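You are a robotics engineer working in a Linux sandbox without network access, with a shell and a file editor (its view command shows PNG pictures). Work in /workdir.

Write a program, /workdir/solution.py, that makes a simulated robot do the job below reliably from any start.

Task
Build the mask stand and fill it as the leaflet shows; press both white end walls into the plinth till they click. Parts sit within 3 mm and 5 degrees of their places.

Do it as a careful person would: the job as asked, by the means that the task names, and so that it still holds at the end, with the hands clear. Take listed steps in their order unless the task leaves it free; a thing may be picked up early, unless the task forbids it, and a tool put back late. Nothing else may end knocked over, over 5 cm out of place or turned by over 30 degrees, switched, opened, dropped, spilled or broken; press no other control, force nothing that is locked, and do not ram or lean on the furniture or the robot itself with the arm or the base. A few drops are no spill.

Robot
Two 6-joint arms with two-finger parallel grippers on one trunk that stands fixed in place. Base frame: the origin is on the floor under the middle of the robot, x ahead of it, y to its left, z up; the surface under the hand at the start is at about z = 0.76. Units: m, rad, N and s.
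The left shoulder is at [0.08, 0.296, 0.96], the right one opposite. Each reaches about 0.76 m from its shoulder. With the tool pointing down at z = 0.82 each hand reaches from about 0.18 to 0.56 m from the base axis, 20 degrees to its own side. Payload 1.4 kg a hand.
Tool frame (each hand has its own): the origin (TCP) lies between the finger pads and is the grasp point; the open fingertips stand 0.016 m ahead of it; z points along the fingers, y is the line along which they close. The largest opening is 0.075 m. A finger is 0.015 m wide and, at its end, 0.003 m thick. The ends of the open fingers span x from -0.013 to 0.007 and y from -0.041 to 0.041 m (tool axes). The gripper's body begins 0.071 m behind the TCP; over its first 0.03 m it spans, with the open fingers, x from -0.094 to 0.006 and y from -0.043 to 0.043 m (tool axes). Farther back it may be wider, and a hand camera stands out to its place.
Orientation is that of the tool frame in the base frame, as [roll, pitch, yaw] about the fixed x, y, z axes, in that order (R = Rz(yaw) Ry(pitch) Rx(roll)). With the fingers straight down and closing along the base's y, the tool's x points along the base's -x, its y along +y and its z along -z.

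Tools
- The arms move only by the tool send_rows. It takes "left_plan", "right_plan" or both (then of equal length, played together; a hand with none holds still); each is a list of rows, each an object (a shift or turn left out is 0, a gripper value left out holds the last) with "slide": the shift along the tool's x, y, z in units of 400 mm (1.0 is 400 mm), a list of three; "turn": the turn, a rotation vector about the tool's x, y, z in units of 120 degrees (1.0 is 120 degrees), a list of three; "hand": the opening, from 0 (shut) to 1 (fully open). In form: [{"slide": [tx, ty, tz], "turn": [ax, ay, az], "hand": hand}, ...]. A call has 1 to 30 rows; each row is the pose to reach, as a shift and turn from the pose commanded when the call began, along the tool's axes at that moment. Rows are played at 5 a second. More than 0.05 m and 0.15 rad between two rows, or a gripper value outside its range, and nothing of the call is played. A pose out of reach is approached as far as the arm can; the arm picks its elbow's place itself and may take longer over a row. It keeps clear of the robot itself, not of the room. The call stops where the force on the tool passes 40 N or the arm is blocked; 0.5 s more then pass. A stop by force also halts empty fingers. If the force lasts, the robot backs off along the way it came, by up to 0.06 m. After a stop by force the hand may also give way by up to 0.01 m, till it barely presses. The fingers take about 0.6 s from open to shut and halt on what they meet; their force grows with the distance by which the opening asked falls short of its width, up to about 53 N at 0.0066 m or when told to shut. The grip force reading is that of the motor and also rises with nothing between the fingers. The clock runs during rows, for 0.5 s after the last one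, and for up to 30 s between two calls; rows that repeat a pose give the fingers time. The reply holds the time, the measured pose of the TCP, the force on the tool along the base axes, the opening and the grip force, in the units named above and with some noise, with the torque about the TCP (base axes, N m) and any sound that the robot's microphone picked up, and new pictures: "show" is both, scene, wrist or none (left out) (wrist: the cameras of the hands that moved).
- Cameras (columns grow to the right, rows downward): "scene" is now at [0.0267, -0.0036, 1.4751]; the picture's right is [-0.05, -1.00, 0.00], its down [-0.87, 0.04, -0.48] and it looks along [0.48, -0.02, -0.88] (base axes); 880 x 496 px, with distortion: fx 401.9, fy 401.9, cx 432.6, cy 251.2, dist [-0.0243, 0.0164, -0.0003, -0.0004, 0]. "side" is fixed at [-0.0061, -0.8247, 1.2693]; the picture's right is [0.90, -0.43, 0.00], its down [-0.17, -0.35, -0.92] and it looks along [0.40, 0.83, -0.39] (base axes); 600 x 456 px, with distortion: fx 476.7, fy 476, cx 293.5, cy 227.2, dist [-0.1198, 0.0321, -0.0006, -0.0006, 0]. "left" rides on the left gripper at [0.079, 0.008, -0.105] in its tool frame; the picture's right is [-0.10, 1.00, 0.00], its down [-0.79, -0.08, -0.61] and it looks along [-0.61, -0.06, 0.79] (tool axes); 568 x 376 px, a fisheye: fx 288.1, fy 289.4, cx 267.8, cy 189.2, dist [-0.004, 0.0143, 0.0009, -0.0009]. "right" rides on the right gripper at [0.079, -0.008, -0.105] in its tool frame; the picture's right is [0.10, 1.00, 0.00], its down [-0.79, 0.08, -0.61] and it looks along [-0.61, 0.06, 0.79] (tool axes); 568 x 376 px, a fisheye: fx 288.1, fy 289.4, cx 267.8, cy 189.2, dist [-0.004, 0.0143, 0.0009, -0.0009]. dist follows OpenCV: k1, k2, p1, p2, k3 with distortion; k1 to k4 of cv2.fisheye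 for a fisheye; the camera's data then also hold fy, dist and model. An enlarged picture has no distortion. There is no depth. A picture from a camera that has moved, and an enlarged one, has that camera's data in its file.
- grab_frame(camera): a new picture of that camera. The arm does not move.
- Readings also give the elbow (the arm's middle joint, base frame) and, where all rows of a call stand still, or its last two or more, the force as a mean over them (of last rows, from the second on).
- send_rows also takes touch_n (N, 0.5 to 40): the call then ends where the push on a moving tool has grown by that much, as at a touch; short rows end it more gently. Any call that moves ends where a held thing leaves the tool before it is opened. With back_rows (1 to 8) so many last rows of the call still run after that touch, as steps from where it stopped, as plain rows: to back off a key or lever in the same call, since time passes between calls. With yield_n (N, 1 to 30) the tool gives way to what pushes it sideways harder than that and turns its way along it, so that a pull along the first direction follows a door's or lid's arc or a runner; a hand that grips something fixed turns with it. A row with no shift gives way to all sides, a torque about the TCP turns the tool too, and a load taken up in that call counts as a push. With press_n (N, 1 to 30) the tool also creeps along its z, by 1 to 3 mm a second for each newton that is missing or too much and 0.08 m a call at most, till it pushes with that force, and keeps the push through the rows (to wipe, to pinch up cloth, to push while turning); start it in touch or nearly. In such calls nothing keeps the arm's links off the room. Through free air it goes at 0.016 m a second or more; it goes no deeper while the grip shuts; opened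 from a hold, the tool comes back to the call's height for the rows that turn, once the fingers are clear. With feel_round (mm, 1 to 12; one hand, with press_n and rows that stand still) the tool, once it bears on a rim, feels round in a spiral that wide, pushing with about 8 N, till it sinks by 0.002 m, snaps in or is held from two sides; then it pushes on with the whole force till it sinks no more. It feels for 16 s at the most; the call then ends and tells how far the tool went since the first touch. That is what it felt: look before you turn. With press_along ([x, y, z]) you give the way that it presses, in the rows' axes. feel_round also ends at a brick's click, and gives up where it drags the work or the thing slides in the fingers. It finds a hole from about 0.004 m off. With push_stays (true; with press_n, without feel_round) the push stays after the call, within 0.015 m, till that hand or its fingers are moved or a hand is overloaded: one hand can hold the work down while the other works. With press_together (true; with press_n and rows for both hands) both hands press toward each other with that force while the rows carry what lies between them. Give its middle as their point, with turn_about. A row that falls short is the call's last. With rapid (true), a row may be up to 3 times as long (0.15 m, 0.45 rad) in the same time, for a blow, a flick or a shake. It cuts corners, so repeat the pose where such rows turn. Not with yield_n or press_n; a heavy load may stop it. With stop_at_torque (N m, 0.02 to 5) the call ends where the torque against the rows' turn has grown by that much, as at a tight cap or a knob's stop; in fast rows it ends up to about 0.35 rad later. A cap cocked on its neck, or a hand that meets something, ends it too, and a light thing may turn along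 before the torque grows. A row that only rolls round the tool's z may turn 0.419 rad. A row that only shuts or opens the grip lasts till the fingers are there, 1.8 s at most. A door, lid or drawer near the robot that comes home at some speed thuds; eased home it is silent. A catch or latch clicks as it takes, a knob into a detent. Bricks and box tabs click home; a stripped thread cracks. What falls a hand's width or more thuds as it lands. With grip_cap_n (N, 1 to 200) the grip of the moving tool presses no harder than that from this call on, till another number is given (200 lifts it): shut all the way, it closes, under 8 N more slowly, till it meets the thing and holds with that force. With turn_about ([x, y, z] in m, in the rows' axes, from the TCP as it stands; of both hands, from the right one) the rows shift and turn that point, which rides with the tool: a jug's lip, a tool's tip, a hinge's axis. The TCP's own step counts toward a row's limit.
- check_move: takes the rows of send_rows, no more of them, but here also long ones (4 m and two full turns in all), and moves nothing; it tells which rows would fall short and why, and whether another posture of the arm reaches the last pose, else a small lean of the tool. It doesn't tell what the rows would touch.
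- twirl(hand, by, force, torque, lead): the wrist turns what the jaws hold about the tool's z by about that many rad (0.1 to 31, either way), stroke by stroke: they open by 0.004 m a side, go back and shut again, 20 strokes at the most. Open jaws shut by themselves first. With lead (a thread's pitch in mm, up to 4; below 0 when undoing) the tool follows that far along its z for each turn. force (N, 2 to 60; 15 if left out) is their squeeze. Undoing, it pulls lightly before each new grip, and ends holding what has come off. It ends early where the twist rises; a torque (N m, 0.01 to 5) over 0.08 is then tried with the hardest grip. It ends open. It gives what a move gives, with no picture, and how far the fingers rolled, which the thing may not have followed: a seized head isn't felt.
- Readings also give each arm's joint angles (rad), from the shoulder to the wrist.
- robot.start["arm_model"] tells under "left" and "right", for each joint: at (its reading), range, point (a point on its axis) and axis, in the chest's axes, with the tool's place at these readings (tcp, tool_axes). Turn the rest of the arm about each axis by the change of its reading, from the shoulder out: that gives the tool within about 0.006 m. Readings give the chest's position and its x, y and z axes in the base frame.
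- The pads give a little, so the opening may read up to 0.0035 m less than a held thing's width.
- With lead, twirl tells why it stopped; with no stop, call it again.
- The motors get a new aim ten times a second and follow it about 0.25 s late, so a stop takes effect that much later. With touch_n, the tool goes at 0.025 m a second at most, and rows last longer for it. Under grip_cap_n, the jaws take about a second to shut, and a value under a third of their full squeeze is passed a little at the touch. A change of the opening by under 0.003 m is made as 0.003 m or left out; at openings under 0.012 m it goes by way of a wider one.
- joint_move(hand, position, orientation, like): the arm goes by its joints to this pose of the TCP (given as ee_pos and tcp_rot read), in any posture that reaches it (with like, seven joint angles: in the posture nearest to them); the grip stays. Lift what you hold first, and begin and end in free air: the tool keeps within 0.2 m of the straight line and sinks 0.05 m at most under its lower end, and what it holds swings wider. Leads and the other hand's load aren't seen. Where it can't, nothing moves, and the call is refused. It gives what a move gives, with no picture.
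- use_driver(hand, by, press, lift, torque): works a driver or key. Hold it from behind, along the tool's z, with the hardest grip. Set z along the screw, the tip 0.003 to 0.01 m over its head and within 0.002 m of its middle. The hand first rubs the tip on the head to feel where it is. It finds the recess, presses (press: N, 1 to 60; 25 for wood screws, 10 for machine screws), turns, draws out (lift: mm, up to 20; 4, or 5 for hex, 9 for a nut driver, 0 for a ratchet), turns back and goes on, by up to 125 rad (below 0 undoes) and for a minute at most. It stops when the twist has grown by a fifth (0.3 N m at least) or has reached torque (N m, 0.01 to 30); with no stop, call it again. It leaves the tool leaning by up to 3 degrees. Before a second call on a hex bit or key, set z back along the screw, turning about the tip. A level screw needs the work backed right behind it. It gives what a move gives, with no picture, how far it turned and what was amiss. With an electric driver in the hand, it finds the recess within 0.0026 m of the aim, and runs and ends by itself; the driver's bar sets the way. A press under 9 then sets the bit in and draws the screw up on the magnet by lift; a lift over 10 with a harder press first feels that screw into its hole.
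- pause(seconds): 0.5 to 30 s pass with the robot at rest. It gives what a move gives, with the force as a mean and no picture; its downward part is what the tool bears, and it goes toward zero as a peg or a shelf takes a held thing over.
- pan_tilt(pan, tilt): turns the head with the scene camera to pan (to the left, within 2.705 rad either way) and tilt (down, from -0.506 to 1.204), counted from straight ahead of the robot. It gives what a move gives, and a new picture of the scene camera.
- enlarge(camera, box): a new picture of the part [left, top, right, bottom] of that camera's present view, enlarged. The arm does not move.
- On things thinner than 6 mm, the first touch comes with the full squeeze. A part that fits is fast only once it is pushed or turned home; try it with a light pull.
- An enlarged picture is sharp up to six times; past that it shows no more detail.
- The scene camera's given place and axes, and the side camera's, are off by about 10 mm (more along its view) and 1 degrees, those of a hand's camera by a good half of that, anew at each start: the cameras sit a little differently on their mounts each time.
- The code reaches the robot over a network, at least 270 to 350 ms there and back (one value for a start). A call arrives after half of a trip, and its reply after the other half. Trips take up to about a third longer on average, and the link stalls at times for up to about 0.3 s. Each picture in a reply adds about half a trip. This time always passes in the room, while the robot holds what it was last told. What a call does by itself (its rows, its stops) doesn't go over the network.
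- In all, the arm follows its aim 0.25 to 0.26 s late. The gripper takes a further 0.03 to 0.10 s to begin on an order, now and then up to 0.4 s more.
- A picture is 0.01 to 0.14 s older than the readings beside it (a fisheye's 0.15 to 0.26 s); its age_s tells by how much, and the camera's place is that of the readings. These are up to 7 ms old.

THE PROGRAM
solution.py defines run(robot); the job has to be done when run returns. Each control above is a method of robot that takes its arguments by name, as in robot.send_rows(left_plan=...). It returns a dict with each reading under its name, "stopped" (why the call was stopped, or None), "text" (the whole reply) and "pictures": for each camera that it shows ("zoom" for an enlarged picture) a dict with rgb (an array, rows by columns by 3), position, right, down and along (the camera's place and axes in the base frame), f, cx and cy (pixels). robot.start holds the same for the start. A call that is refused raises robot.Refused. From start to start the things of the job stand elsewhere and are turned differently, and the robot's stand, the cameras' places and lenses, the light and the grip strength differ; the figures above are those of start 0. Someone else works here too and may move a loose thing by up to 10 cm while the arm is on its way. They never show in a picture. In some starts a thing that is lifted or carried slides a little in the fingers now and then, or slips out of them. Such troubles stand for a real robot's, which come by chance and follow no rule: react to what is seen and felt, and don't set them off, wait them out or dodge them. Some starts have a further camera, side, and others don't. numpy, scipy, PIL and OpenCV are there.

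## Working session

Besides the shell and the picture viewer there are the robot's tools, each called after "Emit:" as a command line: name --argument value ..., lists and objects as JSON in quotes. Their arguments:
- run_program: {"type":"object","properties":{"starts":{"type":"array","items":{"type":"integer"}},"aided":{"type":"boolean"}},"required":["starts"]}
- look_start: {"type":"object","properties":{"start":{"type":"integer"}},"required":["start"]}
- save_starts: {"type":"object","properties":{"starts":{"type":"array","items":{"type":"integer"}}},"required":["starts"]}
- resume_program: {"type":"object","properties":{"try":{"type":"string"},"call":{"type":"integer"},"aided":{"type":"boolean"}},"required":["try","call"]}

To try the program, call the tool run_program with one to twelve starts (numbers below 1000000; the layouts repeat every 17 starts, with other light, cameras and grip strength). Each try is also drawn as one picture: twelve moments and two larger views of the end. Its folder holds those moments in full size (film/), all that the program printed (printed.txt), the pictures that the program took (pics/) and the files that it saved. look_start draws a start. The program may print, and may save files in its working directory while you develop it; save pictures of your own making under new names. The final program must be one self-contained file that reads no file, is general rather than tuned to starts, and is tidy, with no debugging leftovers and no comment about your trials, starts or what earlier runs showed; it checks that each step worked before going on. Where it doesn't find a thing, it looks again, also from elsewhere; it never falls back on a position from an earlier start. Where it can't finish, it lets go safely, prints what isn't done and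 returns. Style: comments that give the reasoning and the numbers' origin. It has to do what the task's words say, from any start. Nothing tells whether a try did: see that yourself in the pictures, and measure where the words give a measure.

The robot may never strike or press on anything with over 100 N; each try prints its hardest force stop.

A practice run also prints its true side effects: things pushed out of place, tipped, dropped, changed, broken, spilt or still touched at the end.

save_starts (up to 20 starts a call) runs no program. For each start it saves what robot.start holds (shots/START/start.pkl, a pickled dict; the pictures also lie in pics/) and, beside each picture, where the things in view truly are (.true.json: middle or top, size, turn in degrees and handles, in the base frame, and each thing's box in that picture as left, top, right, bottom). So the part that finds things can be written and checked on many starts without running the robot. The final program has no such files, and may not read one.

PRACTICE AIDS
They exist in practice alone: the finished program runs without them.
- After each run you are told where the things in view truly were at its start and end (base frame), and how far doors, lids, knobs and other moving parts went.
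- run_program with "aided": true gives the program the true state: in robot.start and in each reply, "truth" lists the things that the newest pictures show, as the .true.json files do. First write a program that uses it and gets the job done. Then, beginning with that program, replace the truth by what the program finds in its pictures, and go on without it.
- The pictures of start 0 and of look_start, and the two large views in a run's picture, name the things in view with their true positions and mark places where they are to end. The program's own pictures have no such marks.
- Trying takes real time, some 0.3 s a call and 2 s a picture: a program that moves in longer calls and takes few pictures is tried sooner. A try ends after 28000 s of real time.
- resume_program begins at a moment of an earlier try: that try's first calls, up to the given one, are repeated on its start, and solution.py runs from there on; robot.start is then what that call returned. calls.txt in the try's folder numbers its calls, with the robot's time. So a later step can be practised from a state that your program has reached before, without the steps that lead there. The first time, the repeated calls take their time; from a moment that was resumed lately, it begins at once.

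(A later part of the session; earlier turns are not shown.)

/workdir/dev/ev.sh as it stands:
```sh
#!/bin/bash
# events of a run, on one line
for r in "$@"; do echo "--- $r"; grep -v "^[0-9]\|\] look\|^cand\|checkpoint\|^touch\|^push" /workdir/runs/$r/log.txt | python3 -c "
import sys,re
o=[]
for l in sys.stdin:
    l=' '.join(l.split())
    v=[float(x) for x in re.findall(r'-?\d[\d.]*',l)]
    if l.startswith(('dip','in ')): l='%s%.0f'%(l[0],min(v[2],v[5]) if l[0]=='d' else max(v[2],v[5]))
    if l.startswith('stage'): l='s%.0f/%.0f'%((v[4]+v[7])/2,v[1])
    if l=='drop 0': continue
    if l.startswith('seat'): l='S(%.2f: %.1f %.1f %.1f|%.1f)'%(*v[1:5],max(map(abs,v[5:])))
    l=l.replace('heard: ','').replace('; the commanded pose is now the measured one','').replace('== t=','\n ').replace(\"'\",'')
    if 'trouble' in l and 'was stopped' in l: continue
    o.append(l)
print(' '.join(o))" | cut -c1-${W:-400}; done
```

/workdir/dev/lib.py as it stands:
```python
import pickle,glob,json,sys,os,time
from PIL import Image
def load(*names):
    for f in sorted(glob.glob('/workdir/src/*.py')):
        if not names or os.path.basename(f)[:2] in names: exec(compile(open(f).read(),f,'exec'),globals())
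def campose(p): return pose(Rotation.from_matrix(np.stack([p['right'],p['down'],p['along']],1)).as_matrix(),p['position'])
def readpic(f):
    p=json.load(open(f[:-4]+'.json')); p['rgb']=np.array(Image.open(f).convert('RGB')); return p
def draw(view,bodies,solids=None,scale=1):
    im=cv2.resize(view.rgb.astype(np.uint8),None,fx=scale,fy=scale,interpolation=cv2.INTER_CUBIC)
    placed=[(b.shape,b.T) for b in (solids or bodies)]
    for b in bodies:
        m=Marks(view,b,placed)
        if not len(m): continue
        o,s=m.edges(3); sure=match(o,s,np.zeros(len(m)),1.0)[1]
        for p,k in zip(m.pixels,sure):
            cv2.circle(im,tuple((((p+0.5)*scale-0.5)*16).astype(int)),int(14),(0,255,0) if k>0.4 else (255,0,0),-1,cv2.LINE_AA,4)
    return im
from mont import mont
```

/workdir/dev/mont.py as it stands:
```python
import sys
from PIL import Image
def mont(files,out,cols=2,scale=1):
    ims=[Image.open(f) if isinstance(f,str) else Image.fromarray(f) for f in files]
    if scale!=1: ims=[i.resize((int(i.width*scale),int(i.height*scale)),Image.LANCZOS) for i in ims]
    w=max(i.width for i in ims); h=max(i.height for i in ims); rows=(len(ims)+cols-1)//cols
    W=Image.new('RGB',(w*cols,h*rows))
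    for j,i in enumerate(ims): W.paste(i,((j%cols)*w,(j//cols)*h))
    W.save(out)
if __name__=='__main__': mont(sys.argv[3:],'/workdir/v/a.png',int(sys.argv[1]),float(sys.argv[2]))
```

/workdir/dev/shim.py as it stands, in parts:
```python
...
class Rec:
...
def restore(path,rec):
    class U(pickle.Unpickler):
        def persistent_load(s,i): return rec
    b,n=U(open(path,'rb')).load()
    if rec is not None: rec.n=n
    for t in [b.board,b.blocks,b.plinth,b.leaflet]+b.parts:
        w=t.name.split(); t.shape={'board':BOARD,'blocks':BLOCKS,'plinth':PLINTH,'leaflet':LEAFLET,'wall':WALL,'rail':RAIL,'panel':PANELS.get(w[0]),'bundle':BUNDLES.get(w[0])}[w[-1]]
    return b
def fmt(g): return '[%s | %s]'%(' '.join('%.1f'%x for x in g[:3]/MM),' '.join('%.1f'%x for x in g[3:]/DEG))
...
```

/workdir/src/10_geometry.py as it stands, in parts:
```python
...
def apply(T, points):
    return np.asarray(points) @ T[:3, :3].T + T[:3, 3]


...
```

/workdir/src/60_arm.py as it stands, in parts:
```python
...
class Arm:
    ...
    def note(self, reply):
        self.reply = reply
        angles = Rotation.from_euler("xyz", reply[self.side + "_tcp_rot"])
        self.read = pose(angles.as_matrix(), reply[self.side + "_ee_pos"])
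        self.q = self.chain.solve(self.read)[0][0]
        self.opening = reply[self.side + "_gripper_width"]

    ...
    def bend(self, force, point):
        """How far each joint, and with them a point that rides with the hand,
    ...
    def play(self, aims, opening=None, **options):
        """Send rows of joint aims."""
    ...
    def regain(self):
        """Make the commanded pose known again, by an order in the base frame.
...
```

```bash
cd /workdir/dev; W=520 ./ev.sh 041_start68 041_start80 041_start77
```

```text
--- 041_start68

 73 [left wall] plan left wall 1.0 skid 0.22 5 d-10 i-11 S(0.89: 0.9 -0.1 1.3|0.3) 
 172 [right wall] plan right wall 0.8 skid -0.28 3 d-10 i-10 S(0.94: 1.1 -0.6 0.6|0.6) again left wall 1 None [116] snap again right wall 1 24.0 again left wall 2 None again left wall 1 None again left wall 2 None again left wall 1 None again left wall 2 None Not finished: the walls dont both click. Not done: the blue panel is not in its place. Not done: the orange panel is not in its place. Not done: the green panel is not in its place. Not done: the yellow bundle is not in its place. Not done: the blue bundle is 
--- 041_start80

 78 [left wall] plan left wall 1.1 skid 0.3 6 d-9 i-8 s4/0 S(0.88: 1.8 0.4 0.6|0.5) 
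 195 [right wall] plan right wall 0.8 skid 0.23 3 d-10 i-11 S(0.93: 1.3 -0.2 0.7|0.5) [110] snap again left wall 1 None [121] snap again right wall 1 20.0 
 360 [blue panel] plan blue panel 1.4 d-14 i-13 s69/0 [157] pop s45/4 s19/6 s1/6 S(0.99: 0.8 0.0 0.2|0.2) 
 481 [orange panel] plan orange panel 1.3 d-8 i-9 s74/5 s44/3 s16/3 s-1/4 S(1.00: 0.1 0.0 0.1|0.2) 
 593 [green panel] plan green panel 1.3 [242] pop d-5 [243] snap i-8 [246] pop s84/5 s55/4 s25/3 s2/3 S(0.99: 0.5 0.0 0.7|0.6) again left wall 1 None [295] snap again right wall 1 20.0 [326] pop again left wall 2 None [343] snap again left wall 1 32.0 [357] pop [361] snap again left wall 2 12.0 [382] pop [387] snap again right wall 2 35.200789126761734 again left wall 1 None [428] pop again right wall 1 None again left wall 2 None [483] snap again right wall 2 35.16488386964926 Not finished: the walls dont both cli
--- 041_start77

 62 [left wall] plan left wall 1.0 skid 0.28 4 d-10 i-5 s4/1 S(0.89: 0.6 0.1 1.0|0.7) 
 165 [right wall] plan right wall 0.9 skid 0.02 3 d-10 i-10 S(0.93: 0.6 -0.5 0.3|0.8) [92] snap again left wall 1 24.0 [107] snap again right wall 1 32.0 
 311 [blue panel] plan blue panel 3.7 drop 0.03 d-4 i1 [142] pop d-3 i1 [152] pop d-15 i-13 s77/3 s47/2 s35/5 s32/6 S(0.75: 0.8 0.2 8.2|2.3) trouble the blue panel does not sit in its place 
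 484 [blue panel] stale plinth 309 0.44983818770226536 plan orange panel 2.5 d-15 i-13 s66/0 s40/1 s26/8 s21/28 trouble the orange panel jams 
 623 [blue panel] stale plinth 351 0.4444444444444444 drop 0.03 d-14 i-11 s63/0 s45/4 s37/9 s32/11 S(0.98: 3.9 -0.0 10.5|0.7) trouble the orange panel does not sit in its place 
 722 [blue panel] stale plinth 346 0.476878612716763 plan green panel 1.9 d-4 i-6 s83/2 s55/1 s29/2 s16/14 trouble the green panel jams 
 840 [blue panel] [307] thud [307] stopped in row 17 (right hand): the held thing left the tool 
 853 [blue panel] stale plinth 328 0.3170731707317073 stale blue panel 100 0.37 stale orange panel 106 0.5377358490566038 plan blue panel 1.5 trouble the fingers missed the blue panel 
 973 [blue panel] stale plinth 392 0.42091836734693877 stale orange panel 70 0.5571428571428572 plan blue panel 1.5 trouble the fingers missed the blue panel 
 1107 [blue panel] stale plinth 401 0.43640897755610975 plan orange panel 1.7 trouble the fingers missed the orange panel 
 1228 [blue panel] stale plinth 375 0.3973333333333333 plan green panel 7.8 trouble the green panel is not where it was 
 1273 [blue panel] stale plinth 390 0.45384615384615384 plan blue panel 1.4 trouble the blue panel is not where it was 
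 1308 [blue panel] stale plinth 393 0.4631043256997455 plan orange panel 1.6 trouble the fingers missed the orange panel 
 1356 [blue panel] stale plinth 390 0.4717948717948718 plan green panel inf trouble no hand can take the green panel to its place 
 1380 [blue panel] stale plinth 390 0.46153846153846156 plan blue panel 1.5 trouble the blue panel is not where it was 
 1405 [blue panel] stale plinth 389 0.455012853470437 plan orange panel 1.7 trouble the fingers missed the orange panel 
 1455 [blue panel] trouble the right arm finds no clear way 
 1463 [blue panel] trouble the right arm finds no clear way Not finished: the right arm finds no clear way. Not done: the blue panel is not in its place. Not done: the orange panel is not in its place. Not done: the green panel is not in its place. Not done: the yellow bundle is not in its place. Not done: the blue bundle is not in its place. Not done: the header rail is not in its place. Not done: not both walls were heard to click and stay so. # end t=1485 real=1863 calls=501
```

```bash
cd /workdir/dev; W=520 ./ev.sh 041_start79 041_start83 041_start72 041_start73 041_start76 041_start84
```

```text
--- 041_start79

 56 [left wall] plan left wall 1.2 skid 0.29 5 d-9 i1 d-9 i-9 S(0.90: 0.5 -0.2 1.7|0.2) 
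 192 [right wall] plan right wall 1.0 skid 0.08 5 d-9 i-9 s4/1 S(0.89: 1.5 -0.4 0.4|0.4) [106] snap [107] pop [108] snap again left wall 1 23.694387775642046 [124] snap again right wall 1 32.0 
 366 [blue panel] plan blue panel 4.5 drop 0.03 d-13 [152] pop i-10 [155] snap s72/0 s47/4 [161] pop s34/9 S(0.99: 0.2 0.0 1.2|0.3) 
 486 [orange panel] plan orange panel 3.3 drop 0.015 d-12 i-12 s69/2 s45/7 s16/6 S(0.95: 0.9 -0.0 0.7|0.2) 
 593 [green panel] plan green panel 2.0 d-14 i-9 s71/0 s44/2 s16/2 s2/4 S(0.99: -0.2 0.1 -0.2|0.4) [267] snap again left wall 1 23.973524195932473 again right wall 1 None 
 788 [yellow bundle] plan yellow bundle 7.3 handover left [0.5 0.04 0.98] [-0.53 0.68 0.51] [ 0. -53. 42.5] handover right [ 0.45 -0.04 1.06] [-0.71 0.54 0.46] [ 0. 15. 81.] d-13 i-10 s28/5 s1/2 S(0.91: 1.7 -2.6 0.2|0.4) S(0.92: -1.0 0.8 0.1|0.3) S(0.91: 0.2 1.0 0.2|0.2) S(0.91: 0.6 0.8 -0.1|0.2) 
 1046 [blue bundle] plan blue bundle 10.7 [391] stopped in row 1 (left hand): the held thing left the tool 
 1091 [blue bundle] stale blue bundle 87 0.5057471264367817 lying [-120.44 150.02 -0.2 -117.72 324.99 0.27] [ 1. -0.02 -0. ] stroker left 1.3 [ 0.57 0.01 -0.82] [-0.02 1. -0. ] lying [-121.92 150.17 0.51 -119.46 325.15 0.24] [ 1. -0.01 -0. ] start [-0.34 -0.1 0.22] end [ 0.55 -1.33 6.65] 
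 1140 [blue bundle] lying [ 3.93 327.46 -9.51 8.12 152.51 -10.83] [ 1. 0.02 -0.01] stroker left inf [ 0. 0. -1.] [0.82 0.57 0. ] trouble no hand can get at the lying blue bundle 
 1164 [blue bundle] lying [ 3.93 327.46 -9.51 8.12 152.51 -10.83] [ 1. 0.02 -0.01] stroker left inf [ 0. 0. -1.] [0.82 0.57 0. ] trouble no hand can get at the lying blue bundle 
 1171 [blue bundle] lying [ 3.93 327.46 -9.51 8.12 152.51 -10.83] [ 1. 0.02 -0.01] stroker left inf [ 0. 0. -1.] [0.82 0.57 0. ] trouble no hand can get at the lying blue bundle 
 1179 [blue bundle] lying [ 3.93 327.46 -9.51 8.12 152.51 -10.83] [ 1. 0.02 -0.01] stroker left inf [ 0. 0. -1.] [0.82 0.57 0. ] trouble no hand can get at the lying blue bundle 
 1187 [blue bundle] lying [ 3.93 327.46 -9.51 8.12 152.51 -10.83] [ 1. 0.02 -0.01] stroker left inf [ 0. 0. -1.] [0.82 0.57 0. ] trouble no hand can get at the lying blue bundle Not finished: no hand can get at the lying blue bundle. Not done: the blue bundle is not in its place. Not done: the header rail is not in its place. # end t=1194 real=1462 calls=436
--- 041_start83

 65 [left wall] plan left wall 2.9 skid 0.3 6 d-4 i2 d-6 i-10 S(0.95: -1.3 -0.4 2.3|0.5) 
 216 [right wall] plan right wall 1.2 skid 0.24 5 d-9 i-8 s2/0 S(0.85: 1.7 0.4 -0.0|0.8) [108] snap again left wall 1 20.0 again right wall 1 None [145] snap again right wall 2 35.01604298045926 
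 440 [blue panel] plan blue panel 2.2 [179] pop d-11 [180] snap i-11 s70/0 s46/3 s21/5 s1/6 S(0.97: 0.3 -0.0 0.2|0.5) 
 566 [orange panel] plan orange panel 1.4 [226] pop d-13 [227] snap i-13 s59/0 s38/6 s10/4 s2/7 S(0.98: 0.4 0.0 0.4|0.3) 
 677 [green panel] plan green panel 1.4 d-3 i-5 s88/5 [279] pop s60/5 s29/3 s1/2 S(0.99: 0.5 0.1 0.7|0.5) [301] snap again left wall 1 16.0 again right wall 1 None 
 846 [yellow bundle] lying [ 4.26 125.68 -8.85 7.81 -24.24 -12.13] [0.97 0.02 0.23] stroker left 8.9 [ 0.64 -0.51 -0.57] [ 0.31 0.86 -0.41] lying [ 3.36 125.52 -9.25 6.33 -24.44 -10.63] [0.97 0.02 0.24] start [ 2.58 -0.33 3.29] start [-3.22 -0.46 -4.02] start [ 1.72 -1.49 4.12] end [ -3.86 1.94 -10.74] sized 342 0.90 short 10.2 [ 13.08 126.03 -3.99 13.73 -23.97 -4.58] [-0.74 1.34 79.16] sized 261 0.89 short 5.5 [ 9.27 125.85 -11.16 13.32 -24.1 -11.19] [-2.28 1.44 86.88] sized 255 0.91 short 0.2 [ 9.63 125.97 -10.88
 902 [yellow bundle] lying [ 3.88 126.98 -7.03 5.53 -22.97 -10.56] [0.99 0.01 0.12] stroker left 11.8 [ 0.64 -0.51 -0.57] [ 0.31 0.86 -0.41] lying [ 4.61 126.57 -8.33 4.79 -23.42 -9.85] [ 0.99 -0. 0.14] start [ 3.77 -0.48 9.97] start [ 2.67 -0.98 4.42] start [-4.44 2.94 -7.63] [352] pop end [-23.82 7.88 -48.99] 
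 956 [yellow bundle] lying [ -1.49 126.18 -9.11 1.01 -23.78 -11.73] [ 1. 0.02 -0.01] stroker left inf [ 0. 0. -1.] [0.85 0.52 0. ] trouble no hand can get at the lying yellow bundle 
 979 [yellow bundle] plan blue bundle 9.6 handover left [ 0.39 -0.14 1. ] [-0.46 0.15 0.88] [ 0. 30. 93.] handover right [ 0.41 -0.1 1. ] [-0.46 0.18 0.87] [ 0. -45. 93.] d-9 i-9 s75/0 s51/4 s28/9 s-1/6 S(0.95: 1.1 -0.6 -0.1|0.2) S(0.92: 0.1 1.6 -0.1|0.2) S(0.90: -1.2 -0.1 -0.1|0.1) S(0.89: -1.3 -0.5 0.1|0.1) 
 1279 [yellow bundle] lying [ -1.49 126.18 -9.11 1.01 -23.78 -11.73] [ 1. 0.02 -0.01] stroker left inf [ 0. 0. -1.] [0.85 0.52 0. ] trouble no hand can get at the lying yellow bundle 
 1288 [yellow bundle] lying [ -1.49 126.18 -9.11 1.01 -23.78 -11.73] [ 1. 0.02 -0.01] stroker left inf [ 0. 0. -1.] [0.85 0.52 0. ] trouble no hand can get at the lying yellow bundle 
 1295 [yellow bundle] lying [ -1.49 126.18 -9.11 1.01 -23.78 -11.73] [ 1. 0.02 -0.01] stroker left inf [ 0. 0. -1.] [0.85 0.52 0. ] trouble no hand can get at the lying yellow bundle 
 1302 [yellow bundle] lying [ -1.49 126.18 -9.11 1.01 -23.78 -11.73] [ 1. 0.02 -0.01] stroker left inf [ 0. 0. -1.] [0.85 0.52 0. ] trouble no hand can get at the lying yellow bundle 
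 1309 [yellow bundle] lying [ -1.48 126.18 -9.11 1.01 -23.78 -11.73] [ 1. 0.02 -0.01] stroker left inf [ 0. 0. -1.] [0.85 0.52 0. ] trouble no hand can get at the lying yellow bundle Not finished: no hand can get at the lying yellow bundle. Not done: the yellow bundle is not in its place. Not done: the header rail is not in its place. Not done: not both walls were heard to click and stay so. # end t=1317 real=1635 calls=497
--- 041_start72

 64 [left wall] plan left wall 2.1 skid 0.29 6 d-3 i-4 s5/6 S(0.92: -0.2 -0.5 1.4|0.7) 
 178 [right wall] plan right wall 1.0 skid -0.23 4 d-9 i1 d-9 i-11 S(0.78: 2.5 0.2 -0.2|0.8) [109] snap again left wall 1 24.0 [122] snap again right wall 1 20.0 
 379 [blue panel] plan blue panel 3.5 drop 0.015 d-15 [149] pop i-15 [152] snap s67/0 s46/6 s14/2 S(0.96: 0.3 0.1 0.1|0.4) 
 489 [orange panel] plan orange panel 1.7 d-12 i-10 s67/0 s46/7 s12/3 s5/3 s5/7 s-0/12 S(0.98: 0.3 0.2 0.1|0.3) 
 601 [green panel] plan green panel 1.4 d-1 d-11 i-11 s78/4 s48/2 s20/2 s1/3 S(0.98: 0.8 0.0 0.5|0.5) [281] pop [283] snap again left wall 1 None again right wall 1 None 
 800 [yellow bundle] plan yellow bundle 6.7 handover left [0.5 0.12 0.97] [-0.47 -0.21 0.86] [ 0. -45. 86.] d-5 i-9 s26/0 s4/3 S(0.84: 1.5 1.4 -0.0|0.4) S(0.84: -1.8 -1.0 -0.0|0.2) S(0.86: -0.1 -0.3 -0.0|0.2) S(0.96: 0.0 -0.4 0.0|0.1) 
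 1018 [blue bundle] plan blue bundle 8.6 handover left [ 0.36 -0.03 0.96] [-0.43 0.28 0.86] [ 0. 15. 93.] d-16 i-16 s64/0 s36/1 s10/4 s-2/0 S(0.88: 3.1 0.8 -0.2|1.0) S(0.81: -2.1 -0.2 -0.1|0.4) S(0.79: -2.5 -0.6 -0.0|0.1) S(0.85: 0.1 0.2 -0.1|0.1) S(0.91: 0.3 1.1 -0.1|0.3) 
 1247 [header rail] plan header rail 1.5 trouble the header rail slid in the fingers 
 1294 [header rail] plan header rail 1.5 d-10 i-9 s3/2 S(0.97: 0.3 0.5 1.2|0.5) # end t=1393 real=1717 calls=525
--- 041_start73

 71 [left wall] plan left wall 1.1 skid -0.32 5 d-9 i-8 s4/1 S(0.93: 0.7 0.1 0.9|0.3) 
 195 [right wall] plan right wall 0.9 skid 0.18 3 d-10 i-10 S(0.88: 0.9 -0.4 0.8|0.3) [100] snap again left wall 1 20.0 [117] snap again right wall 1 32.0 
 353 [blue panel] plan blue panel 1.5 d-15 i-12 s71/0 s50/7 s21/5 s2/7 S(0.98: 0.6 0.0 0.9|0.2) 
 478 [orange panel] plan orange panel 1.3 d-7 i-7 s77/6 s46/4 s18/3 s-8/4 S(0.98: -0.1 0.1 0.2|0.0) 
 583 [green panel] plan green panel 1.3 d-4 i-6 s86/4 s57/3 s27/2 s-0/3 S(0.99: 0.1 0.1 0.5|0.3) 
 688 [yellow bundle] plan yellow bundle 1.6 d-8 i-9 s30/5 s2/4 S(0.93: -0.5 -2.0 -0.2|0.1) S(0.96: -0.9 0.3 -0.2|0.4) S(0.94: 0.7 1.3 -0.1|0.6) S(0.96: 0.7 2.8 -0.2|0.2) S(0.96: -0.5 2.5 -0.2|0.1) S(0.93: 0.1 2.2 -0.2|0.3) S(0.93: -0.2 2.3 -0.4|0.4) trouble the yellow bundle does not sit in its place 
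 926 [yellow bundle] lying [-12.88 116.19 1.71 22.98 287.41 -2.83] [ 0.97 -0.21 -0.11] stroker right 1.4 [ 0.4 0.77 -0.5 ] [ 0.65 -0.62 -0.43] lying [-12.58 115.67 1.23 22.46 287.1 -1.73] [ 0.97 -0.2 -0.11] start [-1.07 -0.23 -0.95] end [ 1.29 -2.56 2.56] 
 955 [yellow bundle] lying [ 0.61 182.65 -9.1 38.02 353.58 -12.14] [ 0.98 -0.21 0. ] stroker left 5.7 [ 0.35 -0.36 -0.87] [ 0.31 0.92 -0.25] lying [ 2.8 186.33 -10.86 35.84 358.19 -10.56] [ 0.98 -0.19 -0.01] start [ 0.74 -1.04 0.97] start [-0.28 0.56 -1.18] end [ 1.06 -2.37 -2. ] sized 447 0.96 short 15.7 [ 14.59 355.47 -4.75 15.01 180.47 -5.79] [-7.26 3.82 93.45] sized 253 0.96 short 0.3 [ 14.04 180.3 -3.62 14.05 355.3 -4.05] [-8.05 2.97 95.09] 
 1040 [yellow bundle] plan blue bundle 2.7 d-11 i-11 s72/0 s39/0 s11/0 s6/3 S(0.82: 1.9 -1.0 -0.2|0.1) S(0.85: -0.9 0.7 -0.2|0.1) S(0.86: -1.4 0.2 -0.2|0.3) S(0.80: 1.9 0.6 -0.2|0.2) S(0.84: -0.1 -0.9 -0.2|0.2) S(0.98: -0.6 -1.1 0.4|0.2) 
 1260 [yellow bundle] plan yellow bundle 2.6 S(0.92: -0.8 0.9 -0.2|0.4) S(0.93: -0.5 -0.1 -0.2|0.2) S(0.92: -0.5 0.1 0.1|0.2) 
 1325 [header rail] plan header rail 1.1 [523] pop d-8 i-9 S(0.78: 0.3 0.4 1.8|0.6) [542] snap again left wall 1 16.0 again right wall 1 None # end t=1507 real=1734 calls=564
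--- 041_start76

 63 [left wall] plan left wall 1.1 skid 0.26 5 d-3 i-4 s11/7 s10/14 s10/20 S(0.89: -0.0 -0.1 1.8|0.4) 
 192 [right wall] plan right wall 0.9 skid 0.11 3 d-10 i-10 S(0.89: 0.9 -0.4 0.5|0.7) [97] snap again left wall 1 16.0 [113] snap again right wall 1 32.0 
 344 [blue panel] plan blue panel 2.4 handover left [ 0.41 -0.04 1.05] [-0.4 0.47 0.79] [ 0. -72.5 35. ] handover right [ 0.36 -0.01 1.04] [-0.37 0.41 0.83] [ 0. 15. 48.] [177] pop d-15 i-11 s67/0 s40/0 s19/7 s1/8 S(0.97: -0.3 0.2 1.5|0.5) 
 576 [orange panel] plan orange panel 1.5 d-15 i-16 s55/0 s32/4 s9/7 s3/10 S(0.99: 0.7 -0.0 0.8|0.5) 
 695 [green panel] plan green panel 1.4 [267] pop d-14 i-13 s71/0 s49/5 s16/3 s1/3 S(0.98: 0.2 0.0 1.0|0.8) [298] snap again left wall 1 20.0 [311] snap again right wall 1 24.0 
 870 [yellow bundle] plan yellow bundle 2.2 d-6 i-13 s17/0 s5/1 S(0.92: 0.1 -0.8 -0.1|0.2) S(0.95: 0.2 -0.9 -0.1|0.1) 
 990 [blue bundle] plan blue bundle 4.1 handover right [0.49 0.09 0.94] [-0.45 0.07 0.89] [ 0. 45. 93.] d-12 i-12 s75/0 s57/10 s26/7 s1/7 S(0.84: 1.0 -1.4 -0.2|0.3) S(0.84: -0.9 -0.3 -0.2|0.3) S(0.84: -1.6 0.7 -0.2|0.2) S(0.84: 1.0 0.6 -0.1|0.3) S(0.91: 1.1 0.2 -0.1|0.1) 
 1251 [header rail] plan header rail 6.5 floor [3.63 0.24 6.9 ] floor [ 3.72 -0.56 1.18] floor [ 6.54 -1.06 0.52] handover right [ 0.29 -0.07 1. ] [0.51 0.84 0.17] [ 0. 15. 32.] [501] pop [503] pop d-11 i-10 S(0.99: 0.3 -0.2 1.3|0.9) [522] snap again left wall 1 20.0 [537] snap again right wall 1 28.0 # end t=1501 real=1844 calls=541
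--- 041_start84

 71 [left wall] plan left wall 1.0 skid -0.41 3 d-10 i-10 S(0.85: 1.2 0.4 0.9|0.5) 
 164 [right wall] plan right wall 0.9 skid 0.08 3 d-10 i-11 S(0.84: 1.8 0.2 0.4|0.6) [94] snap again left wall 1 24.0 [105] snap again right wall 1 16.0 
 315 [blue panel] plan blue panel 1.1 d-9 i-10 s82/4 s54/3 s25/2 s2/3 S(0.96: 0.1 0.0 1.1|0.1) 
 421 [orange panel] plan orange panel 1.1 d-4 i-6 s73/2 s46/2 s17/1 s2/3 S(0.97: -0.3 0.2 0.4|0.3) 
 526 [green panel] plan green panel 1.4 d-5 i-9 s80/2 s52/1 s24/1 s2/2 S(0.98: -0.1 -0.4 0.7|0.6) 
 625 [yellow bundle] plan yellow bundle 1.4 d-4 i-7 s28/0 s3/0 S(0.95: -0.6 -0.7 -0.0|0.1) S(0.97: -0.4 -0.4 -0.3|0.1) 
 733 [blue bundle] lying [ -8.64 231.99 0.1 62.41 391.82 -5.6 ] [ 0.91 -0.41 -0.05] stroker left 1.1 [ 0.49 -0.3 -0.82] [-0.51 -0.86 -0. ] lying [ -8. 231.57 1.19 62.28 391.74 -4.18] [ 0.91 -0.4 -0.08] start [-0.31 -0.62 0.43] end [ 2.49 -0.01 6.19] 
 761 [blue bundle] lying [ 16.57 217.82 -10.89 66.23 385.62 -11.41] [ 0.96 -0.28 0.01] stroker left 1.3 [ 0.34 0.05 -0.94] [-0.35 -0.92 -0.17] lying [ 16.9 217.74 -10.64 65.26 385.93 -9.89] [ 0.96 -0.28 -0.01] start [-0.16 -0.72 -0.79] end [-0.27 -0.69 2.16] 
 799 [blue bundle] lying [ 48.17 205.24 -10.36 66.51 379.27 -10.02] [ 0.99 -0.1 -0.01] stroker left 5.5 [ 0.45 0.22 -0.87] [-0. -0.97 -0.25] lying [ 48.93 205.67 -10.82 67.31 379.7 -10.35] [ 0.99 -0.11 -0.01] start [-0.54 2.48 -0.37] start [-1.09 -1.78 -2.17] start [0.72 0.19 0.62] end [ 0.96 -1.48 -2.61] sized 481 0.98 short 15.3 [ 12.81 382.35 -3.77 13.67 207.36 -5.12] [-4.86 -2.59 93.08] sized 345 0.95 short -0.5 [ 12.94 206.65 -0.91 13.02 381.65 -0.36] [-4. -2.24 92.07] 
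 860 [blue bundle] plan blue bundle 2.0 d-10 i-10 s74/0 s49/2 s20/2 s1/0 S(0.85: 0.3 -2.3 -0.1|0.2) S(0.84: -0.9 0.5 -0.1|0.6) S(0.90: -0.4 -0.4 -0.1|0.1) S(0.89: -0.4 -0.2 -0.1|0.1) 
 1020 [header rail] plan header rail 4.4 floor [ 0.11 0.47 12.33] floor [4.2 1.33 5.87] floor [-1.7 0.34 9.51] handover right [ 0.44 -0.14 0.99] [ 0.91 -0.02 0.41] [ 0. 96. 22.] handover left [ 0.39 -0.07 0.98] [-0.33 -0.5 0.8 ] [ 0. 0. 32.] [445] pop [447] pop d-9 i-8 s1/2 S(0.95: 0.3 0.1 1.5|0.3) [468] snap again left wall 1 20.0 [480] snap again right wall 1 16.0 # end t=1318 real=1564 calls=484
```

```bash
cd /workdir/runs/041_start68; grep -v "^cand\|checkpoint" log.txt | awk '/S\(|seat right/{f=1} f' | grep -v "^[0-9]" | cut -c1-170 | head -90
```

```text
seat right wall 464 0.94 [ 1.12 -0.56  0.56 -0.1  -0.64 -0.14]
  [90] look l d[-3.2 -1.6 -1.6 | -0.0 -0.4 0.4] all:1889/0.88 plinth:376/0.96 leftwal:489/0.86  0.8s
touch left [  0.  -0. 120.] [-0.  0. -1.] [-0.62 -0.07 -2.13]
push 12 [[1.1, -0.5, 5.7]]
push 16 [[1.3, -0.7, 9.4]]
push 20 [[0.1, 0.2, 13.2]]
push 24 [[-1.5, 0.9, 16.0]]
push 28 [[2.5, -0.1, 20.6]]
push 32 [[1.5, -0.3, 25.1]]
push 36 [[1.3, 0.4, 27.3]]
push 40 [[0.8, -0.8, 29.8]]
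push 42 [[-0.7, 0.9, 30.2]]
again left wall 1 None
  [109] look r d[1.2 0.7 0.8 | -0.5 -0.4 -0.0] all:1653/0.89 plinth:376/0.96 rightwa:496/0.87  0.6s
touch right [  0.  -0. 120.] [ 0. -0. -1.] [0.39 1.18 1.15]
push 12 [[0.1, 0.3, 11.0]]
push 16 [[0.4, 0.8, 15.0]]
push 20 [[-0.4, 0.8, 18.4]]
  [116] heard: snap
push 24 [[-1.9, -0.7, 20.5]]
again right wall 1 24.0
  [123] look l d[-5.2 4.9 -3.3 | -0.8 -1.1 0.1] all:1983/0.91 plinth:450/0.97 leftwal:388/0.92  0.9s
  [130] look r d[0.8 -1.5 -0.4 | -0.4 0.1 -0.1] all:1775/0.91 plinth:333/0.96 leftwal:563/0.91  0.8s
touch left [  0.    28.   132.83] [-0.5   0.   -0.87] [ 0.94 -0.25 -1.26]
touch right [  0.   -28.   131.25] [ 0.5   0.   -0.87] [0.48 1.51 1.47]
push 12 [[-0.9, 0.6, 0.1], [-2.1, -0.7, 0.1]]
push 12 [[-0.8, 1.4, 0.8], [-1.3, -1.8, 9.0]]
push 16 [[0.1, -0.9, 1.0], [-1.4, -0.4, 9.0]]
push 16 [[1.0, 0.5, 1.1], [-0.4, -0.7, 14.2]]
push 20 [[0.1, 0.2, 1.4], [-0.6, 0.7, 14.0]]
push 20 [[0.6, -0.1, 1.4], [-0.6, 0.8, 17.8]]
push 24 [[2.3, -0.5, 1.2], [0.1, -0.2, 16.9]]
push 24 [[1.0, -0.5, 0.2], [-1.4, -0.3, 21.4]]
push 28 [[0.7, -0.2, 1.0], [-0.9, 0.3, 20.6]]
push 26 [[1.0, -0.4, 1.3], [-0.4, 0.4, 23.8]]
again left wall 2 None
  [154] look l d[-0.6 -0.6 0.7 | -0.1 -0.1 0.2] all:1883/0.89 plinth:375/0.98 leftwal:481/0.86  0.7s
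touch left [  0.  -0. 120.] [-0.  0. -1.] [-0.56 -0.34 -3.79]
push 12 [[0.0, 0.6, 6.6]]
push 16 [[0.7, 1.2, 9.5]]
push 20 [[1.0, 0.3, 13.2]]
push 24 [[1.4, -0.1, 18.1]]
push 28 [[0.8, 0.4, 20.2]]
push 32 [[0.4, 0.3, 24.8]]
push 36 [[0.8, 0.3, 28.3]]
push 40 [[1.8, -0.5, 30.2]]
push 42 [[0.7, 2.1, 31.7]]
again left wall 1 None
  [172] look l d[-1.4 0.3 -0.8 | 0.0 0.0 -0.1] all:1964/0.91 plinth:448/0.98 leftwal:382/0.91  0.7s
  [177] look r d[1.6 -1.7 -0.1 | -0.4 0.1 -0.2] all:1761/0.91 plinth:335/0.95 leftwal:563/0.91  0.7s
touch left [  0.    28.   132.83] [-0.5   0.   -0.87] [ 0.25  0.01 -1.47]
touch right [  0.   -28.   131.25] [ 0.5   0.   -0.87] [ 0.86 -0.21  0.42]
push 12 [[-0.5, -0.4, 1.5], [0.7, 0.3, 0.8]]
push 12 [[0.7, 0.2, 1.5], [1.5, 0.9, 11.3]]
push 16 [[0.6, 0.4, 0.2], [1.9, 1.3, 11.0]]
push 16 [[0.4, -0.6, 0.5], [1.5, 1.0, 15.4]]
push 20 [[-0.3, -0.5, 1.2], [2.3, 0.8, 16.6]]
push 20 [[0.0, -0.7, 0.5], [-0.2, 0.5, 18.8]]
push 24 [[0.7, -0.7, 1.0], [-0.4, -0.3, 18.0]]
push 24 [[0.0, -1.7, 0.3], [-1.6, 0.1, 20.6]]
push 28 [[-0.4, 0.2, 1.5], [0.3, 0.6, 21.0]]
push 26 [[-0.5, 0.0, 1.4], [-1.6, 0.0, 22.9]]
again left wall 2 None
  [202] look l d[-1.3 -0.9 0.3 | 0.1 0.0 0.0] all:1872/0.89 plinth:370/0.98 leftwal:480/0.86  0.7s
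touch left [  0.  -0. 120.] [-0.  0. -1.] [-0.09 -0.77 -0.57]
push 12 [[0.8, 0.7, 5.5]]
push 16 [[1.1, -0.2, 8.6]]
push 20 [[-1.2, 2.0, 9.9]]
push 24 [[-0.4, 0.1, 15.5]]
push 28 [[-0.1, -0.4, 19.2]]
push 32 [[0.0, 0.4, 23.7]]
push 36 [[0.9, 0.3, 25.9]]
push 40 [[1.7, -0.4, 29.8]]
push 42 [[0.8, 1.5, 29.8]]
again left wall 1 None
  [220] look l d[-0.7 0.1 -0.2 | 0.0 0.0 -0.1] all:1952/0.91 plinth:445/0.97 leftwal:383/0.91  0.8s
  [225] look r d[-0.2 -0.4 -0.3 | -0.4 0.1 0.1] all:1771/0.89 plinth:332/0.96 leftwal:563/0.87  0.8s
touch left [  0.    28.   132.83] [-0.5   0.   -0.87] [ 1.09 -0.69 -3.02]
touch right [  0.   -28.   131.25] [ 0.5   0.   -0.87] [ 1.45  2.02 -0.16]
push 12 [[-1.1, 0.1, 0.3], [2.9, 1.5, 1.3]]
push 12 [[-0.5, -0.2, 0.8], [-0.5, 0.1, 10.0]]
push 16 [[-0.5, -0.3, 1.3], [-0.5, 0.9, 10.8]]
push 16 [[-0.2, 0.7, 0.3], [0.6, 0.1, 14.2]]
push 20 [[-0.5, 0.5, 0.8], [-0.1, -0.1, 14.7]]
push 20 [[0.0, -0.1, 0.9], [-0.8, -0.4, 17.8]]
push 24 [[0.2, -0.9, 0.7], [-0.4, 0.3, 17.9]]
push 24 [[0.4, -0.1, 0.2], [1.1, 1.3, 21.8]]
push 28 [[-0.7, 0.1, 0.9], [1.0, 0.5, 21.9]]
push 26 [[-0.7, 0.3, 0.8], [-0.3, 0.9, 23.2]]
again left wall 2 None
```

```bash
cd /workdir/runs/041_start68; ls | head -80 | tr '\n' ' '; grep -n "" log.txt | sed -n 1,40p | grep -v cand | cut -c1-200; grep "^9[0-9] \|^10[0-5] \|^12[0-9] \|^13[0-9] " trace.txt | cut -c1-200
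```

```text
calls.txt cp_017.pkl cp_052.pkl film film.png log.txt o011.jpg o017.jpg o023.jpg o025.jpg o031.jpg o035.jpg o038.jpg o046.jpg o056.jpg o058.jpg o064.jpg o068.jpg o071.jpg o081.jpg o090.jpg o109.jpg o123.jpg o130.jpg o154.jpg o172.jpg o177.jpg o202.jpg o220.jpg o225.jpg pics printed.txt solution.py trace.txt 1:2 l f q [-0.68 -0.06  1.68  1.26  1.55 -0.07] move [-884 -187   32  -98  -29 -270] err [ 0  4  4 -4  1 -1] sag [ 0 -2 -2  2  0  0] [0.3 0.5 -1.9 | -0.1 0.2 -0.0] 
2:5 r f q [-0.68 -0.07  1.68  1.26  1.55 -0.07] move [-1442  -343   221  -128   -12  -827] err [ 0 -2  5 -5 -1 -2] sag [ 0  1 -2  2  1  1] [0.2 0.0 -0.7 | -0.1 -0.1 0.1] 
26:9 l f q [ 0.8  -0.15  2.    0.95  1.55 -0.04] move [1487  -93  320 -318    2   24] err [-1  2  3 -1 -2  0] sag [ 1 -3 -3  2  1  0] [-0.3 0.3 -1.2 | 0.0 0.2 0.0] 
27:  [11] look l d[11.4 -23.1 -9.4 | 0.0 0.6 -3.0] all:896/0.93 plinth:243/0.96  0.8s
28:13 l f q [-0.78 -0.08  1.65  1.3   1.55 -0.11] move [-1584    75  -348   355    -7   -71] err [ 4  1  0 -5  1  1] sag [-1 -3 -3  4  0  0] [1.5 0.2 -0.2 | 0.2 -0.1 -0.2] 
29:15 r f q [ 0.63 -0.41  2.18  1.02  1.58  0.02] move [1312 -350  505 -241   24   83] err [ 2  3 -1  1  2  2] sag [-1  0 -2  2 -1  0] [-0.0 0.2 -0.1 | -0.1 0.0 -0.0] 
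30:  [17] look r d[0.6 -13.8 6.0 | -1.4 -4.7 2.2] all:1116/0.82 plinth:235/0.87  0.8s
31:checkpoint 017 call 17
32:== t=73 ['left wall']
33:19 r f q [-0.64 -0.03  1.67  1.3   1.52  0.03] move [-1273   379  -516   273   -61    13] err [-3  0  2  0 -2  0] sag [ 0  0 -2  2  0  0] [-0.6 -0.3 -0.3 | 0.1 -0.0 -0.1] 
34:plan left wall 1.0
35:21 r f q [ 0.29 -0.    1.98  1.04  1.57  0.37] move [ 932   31  313 -255   57  335] err [0 1 2 1 2 1] sag [ 1  0 -3  2 -1  0] [-0.7 -0.6 -0.8 | -0.1 0.2 -0.1] 
36:  [23] look r d[-2.0 -1.1 -1.1 | 0.2 -0.4 0.1] all:1770/0.90 leftwal:538/0.87  0.8s
37:24 r f q [0.29 0.09 2.15 0.79 1.58 0.37] move [   0   93  164 -256    2    2] err [ 3 -2  0  4  3  2] sag [-1  0 -3  0 -2 -1] [-0.9 0.2 0.5 | -0.2 0.1 0.1] 
38:  [25] look r d[-0.5 -0.8 0.3 | 0.1 0.0 -0.1] all:903/0.86 leftwal:278/0.79  0.6s
39:26 r f q [0.29 0.1  2.14 0.78 1.58 0.37] move [ 0 10 -3 -8 -2 -1] err [ 1 -2 -1 -1 -3 -1] sag [-1  1 -3  0 -1 -1] [0.6 0.8 0.7 | 0.2 -0.2 0.1] 
40:29 r f q [0.29 0.06 2.06 0.91 1.58 0.37] move [  0 -41 -83 124   0   0] err [1 4 2 1 2 3] sag [-2 -1 -4  0 -2 -2] [-1.1 -0.3 -1.4 | -0.2 0.4 -0.1] foot [302.6 -228.3 798.4 | 0.0 0.0 0.0]
```

```bash
cd /workdir/runs/041_start68; grep "^9[0-9] \|^10[0-9] \|^12[0-9] \|^13[0-9] \|^14[0-9] " log.txt | cut -c1-200; sed -n 88,104p calls.txt | cut -c1-200; ls pics | sed -n 1,200p | tr '\n' ' ' | cut -c1-1500; python3 ../../dev/mont.py 1 0.8 o090.jpg o123.jpg o130.jpg
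```

```text
91 l f q [ 0.81  0.4   1.47  1.26  1.59 -0.74] move [ -8   5  15 -23  -4 -14] err [-1 -1  1  0  0  1] sag [-1 -3 -3  2 -1 -1] [0.1 0.3 0.1 | -0.0 -0.0 0.1] 
92 l c q [ 0.81  0.41  1.54  1.19  1.59 -0.74] move [  1  11  61 -71   0  -1] err [ 1 -5  3 -1 -1  1] sag [-1 -3 -3  2 -1 -1] [-0.6 -0.1 0.8 | -0.1 -0.1 0.0] 
103 l c q [ 0.81  0.4   1.45  1.28  1.58 -0.74] move [  0 -29 -83  90   1   0] err [-2  5  0  0 -1  0] sag [-1 -3 -3  2 -1 -1] [0.4 0.5 -1.6 | 0.2 0.2 0.1] 
105 l f q [-0.78 -0.09  1.66  1.31  1.55 -0.12] move [-1584  -493   215    19   -39   624] err [ 1  1 -3  2  0 -1] sag [-1 -3 -1  1 -1 -1] [0.3 -0.2 0.5 | -0.0 0.0 -0.1] 
107 r f q [ 0.66  0.3   1.65  1.23  1.55 -0.83] move [1284  332   -9  -67   25 -875] err [ 0 -4  2 -6  0 -1] sag [ 1 -1 -5  2  1  4] [0.9 0.7 0.7 | 0.3 -0.4 0.1] 
120 r f q [-0.61 -0.02  1.65  1.31  1.53  0.06] move [-1276  -318     5    72   -13   884] err [-2  3 -2  3 -2  0] sag [ 2 -3 -2 -1  2  4] [-0.1 -0.1 -0.0 | 0.2 0.1 -0.0] 
121 l f q [ 0.4  -0.    2.05  0.86  1.11  1.27] move [1179   90  386 -448 -431 1389] err [-2  0  1  0 -1 -5] sag [ 0 -3 -1  1  0  1] [0.1 0.6 -0.2 | -0.0 -0.0 -0.1] 
124 l f q [0.42 0.06 2.06 0.8  1.12 1.28] move [ 12  65   6 -52   8  11] err [ 4  1 -1 -2  2 -1] sag [-2 -4 -1  1 -1  1] [-0.3 -1.0 -0.2 | 0.1 -0.2 -0.3] 
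125 l f q [0.41 0.06 2.06 0.81 1.12 1.28] move [-4 -1  1  2 -2  1] err [-2  1  2  5 -3  0] sag [-1 -4 -2 -1  0  2] [-1.3 0.8 -0.7 | 0.0 0.5 0.1] 
126 l f q [0.41 0.06 2.06 0.8  1.12 1.28] move [ 2 -1 -2 -5  3  0] err [-1 -2  0 -3 -1  4] sag [-1 -3 -2  1  0  0] [0.8 -0.2 0.8 | -0.2 -0.1 0.3] 
128 r f q [0.65 0.59 1.28 0.97 1.11 0.79] move [1263  615 -368 -336 -426  732] err [-1 -3  2  3  5  4] sag [ 2 -1 -3 -2 -1  2] [-0.0 -1.2 0.1 | -0.3 0.0 -0.3] 
131 r f q [0.65 0.59 1.36 0.89 1.1  0.79] move [  3   3  76 -90  -9   2] err [ 0 -3 -1  3 -2 -3] sag [ 2  0 -2 -3  0  3] [-0.3 -0.2 1.6 | 0.2 -0.1 0.2] 
132 l c q [0.41 0.07 2.07 0.78 1.12 1.28] move [  3  10  12 -16   2  -6] err [ 0 -6  0 -4  1 -1] sag [-1 -3 -2  1  0  0] [0.9 -0.2 1.8 | -0.2 -0.6 -0.0] 
133 r c q [0.65 0.6  1.37 0.86 1.1  0.79] move [  1   8  24 -31   2   3] err [  2  -2 -13   9  -1   1] sag [ 2  0 -2 -3  0  3] [0.5 1.5 4.5 | 0.3 -0.2 0.0] 
147 l c q [0.41 0.04 1.99 0.89 1.13 1.28] move [ -1 -41 -85 100 -10   4] err [ 0  2 -3  1  8  2] sag [-1 -3 -2  1  0  0] [0.9 0.6 -0.8 | 0.4 -0.1 0.2] 
148 r c q [0.65 0.59 1.29 0.95 1.1  0.8 ] move [ -1 -10 -88 113  -2  -7] err [ 2  7  0 -4  2  4] sag [ 2  0 -2 -3  0  3] [-0.0 1.0 -2.9 | -0.2 0.2 -0.1] 
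88 273.2 s send_rows
89 273.5 s enlarge
90 274.4 s enlarge
91 278.4 s send_rows
92 281.5 s send_rows
93 283.4 s send_rows
94 285.3 s send_rows
95 287.1 s send_rows
96 289.0 s send_rows
97 290.9 s send_rows
98 292.8 s send_rows
99 294.6 s send_rows
100 296.5 s send_rows
101 298.4 s send_rows
102 299.9 s send_rows
103 302.0 s send_rows
104 309.0 s send_rows
000_left.json 000_left.png 000_right.json 000_right.png 000_scene.json 000_scene.png 000_side.json 000_side.png 008_zoom.json 008_zoom.png 009_zoom.json 009_zoom.png 014_zoom.json 014_zoom.png 015_zoom.json 015_zoom.png 022_zoom.json 022_zoom.png 023_zoom.json 023_zoom.png 027_zoom.json 027_zoom.png 030_zoom.json 030_zoom.png 031_zoom.json 031_zoom.png 034_zoom.json 034_zoom.png 041_zoom.json 041_zoom.png 042_zoom.json 042_zoom.png 046_zoom.json 046_zoom.png 047_zoom.json 047_zoom.png 050_zoom.json 050_zoom.png 051_zoom.json 051_zoom.png 061_zoom.json 061_zoom.png 062_zoom.json 062_zoom.png 065_zoom.json 065_zoom.png 069_zoom.json 069_zoom.png 070_zoom.json 070_zoom.png 073_zoom.json 073_zoom.png 074_zoom.json 074_zoom.png 076_zoom.json 076_zoom.png 082_zoom.json 082_zoom.png 083_zoom.json 083_zoom.png 087_zoom.json 087_zoom.png 088_zoom.json 088_zoom.png 090_zoom.json 090_zoom.png 091_zoom.json 091_zoom.png 103_zoom.json 103_zoom.png 104_zoom.json 104_zoom.png 107_zoom.json 107_zoom.png 110_zoom.json 110_zoom.png 113_zoom.json 113_zoom.png 114_zoom.json 114_zoom.png 135_zoom.json 135_zoom.png 136_zoom.json 136_zoom.png 151_zoom.json 151_zoom.png 152_zoom.json 152_zoom.png 159_zoom.json 159_zoom.png 160_zoom.json 160_zoom.png 185_zoom.json 185_zoom.png 186_zoom.json 186_zoom.png 205_zoom.json 205_zoom.png 206_zoom.json 206_zoom.png 210_zoom.json 210_zoom.png 211_zoom.json 211_zoom.png 237_zoom.json 237_zoom.png 238_zoom.json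 238_zoom.png 257_zoom.json 257_zoom.png 258_zoom.js
```

View /workdir/v/a.png

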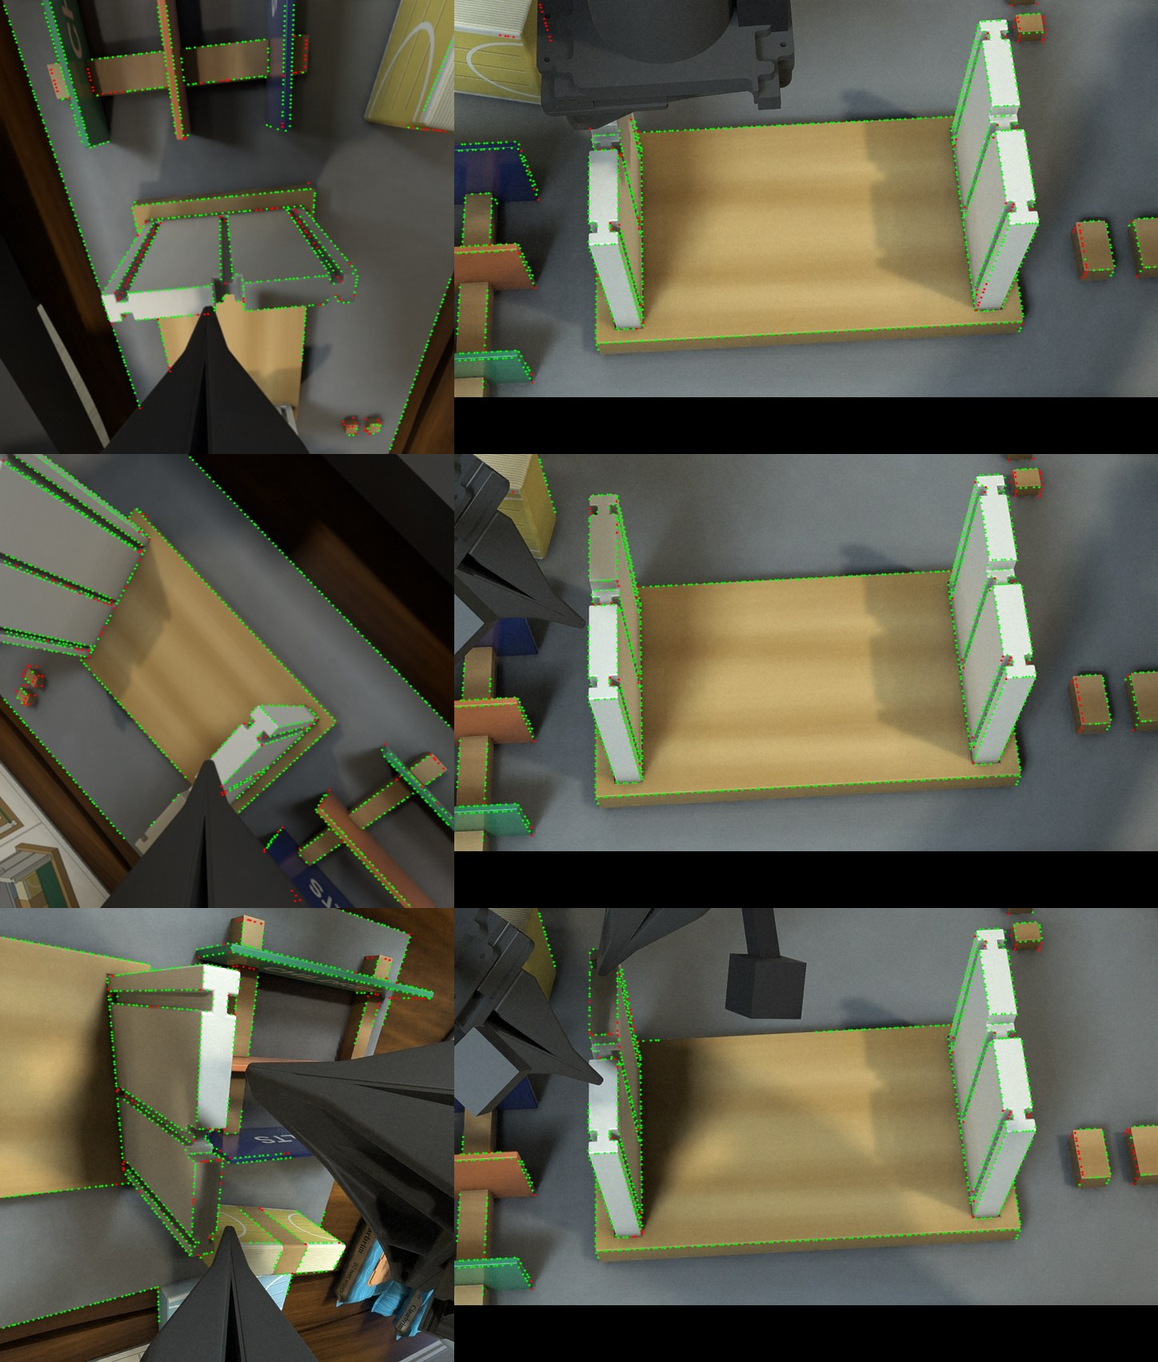

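```bash
cd /workdir; cat > solution.py <<'EOF'
import sys; sys.path.insert(0,'/workdir/dev')
import shim; from shim import *
def run(robot):
    b=restore('/workdir/runs/041_start68/cp_052.pkl',Rec(robot))
    for a in b.arms: a.note(robot.start)
    a=b.left; a.sag=np.array([-1,-3,-3,2,-1,-1])*1e-3; a.regain()
    q0=a.q.copy(); h0=a.read; lever=a.bend(-Z,apply(a.hand,TIP))[0]
    print('lever',lever*1e3, a.chain.limits.T)
    for f in (6,12,20,28,36,42,48,54):
        try: a.play(np.array([q0+a.sag+f*lever]*4))
        except Trouble as e: print(e)
        print(f,a.reply['left_contact_force'],a.reply['left_ft_torque'],fmt(gap(h0,a.read)),((a.q-q0)*1e3).round(),a.opening)
        if f in (12,42): robot.enlarge(camera='left',box=[120,0,420,200]); robot.enlarge(camera='scene',box=[280,200,440,290])
        if a.adrift or b.robot.heard['snap']: break
    print(a.reply['text'][:600])
EOF
```

```text
(no output)
```

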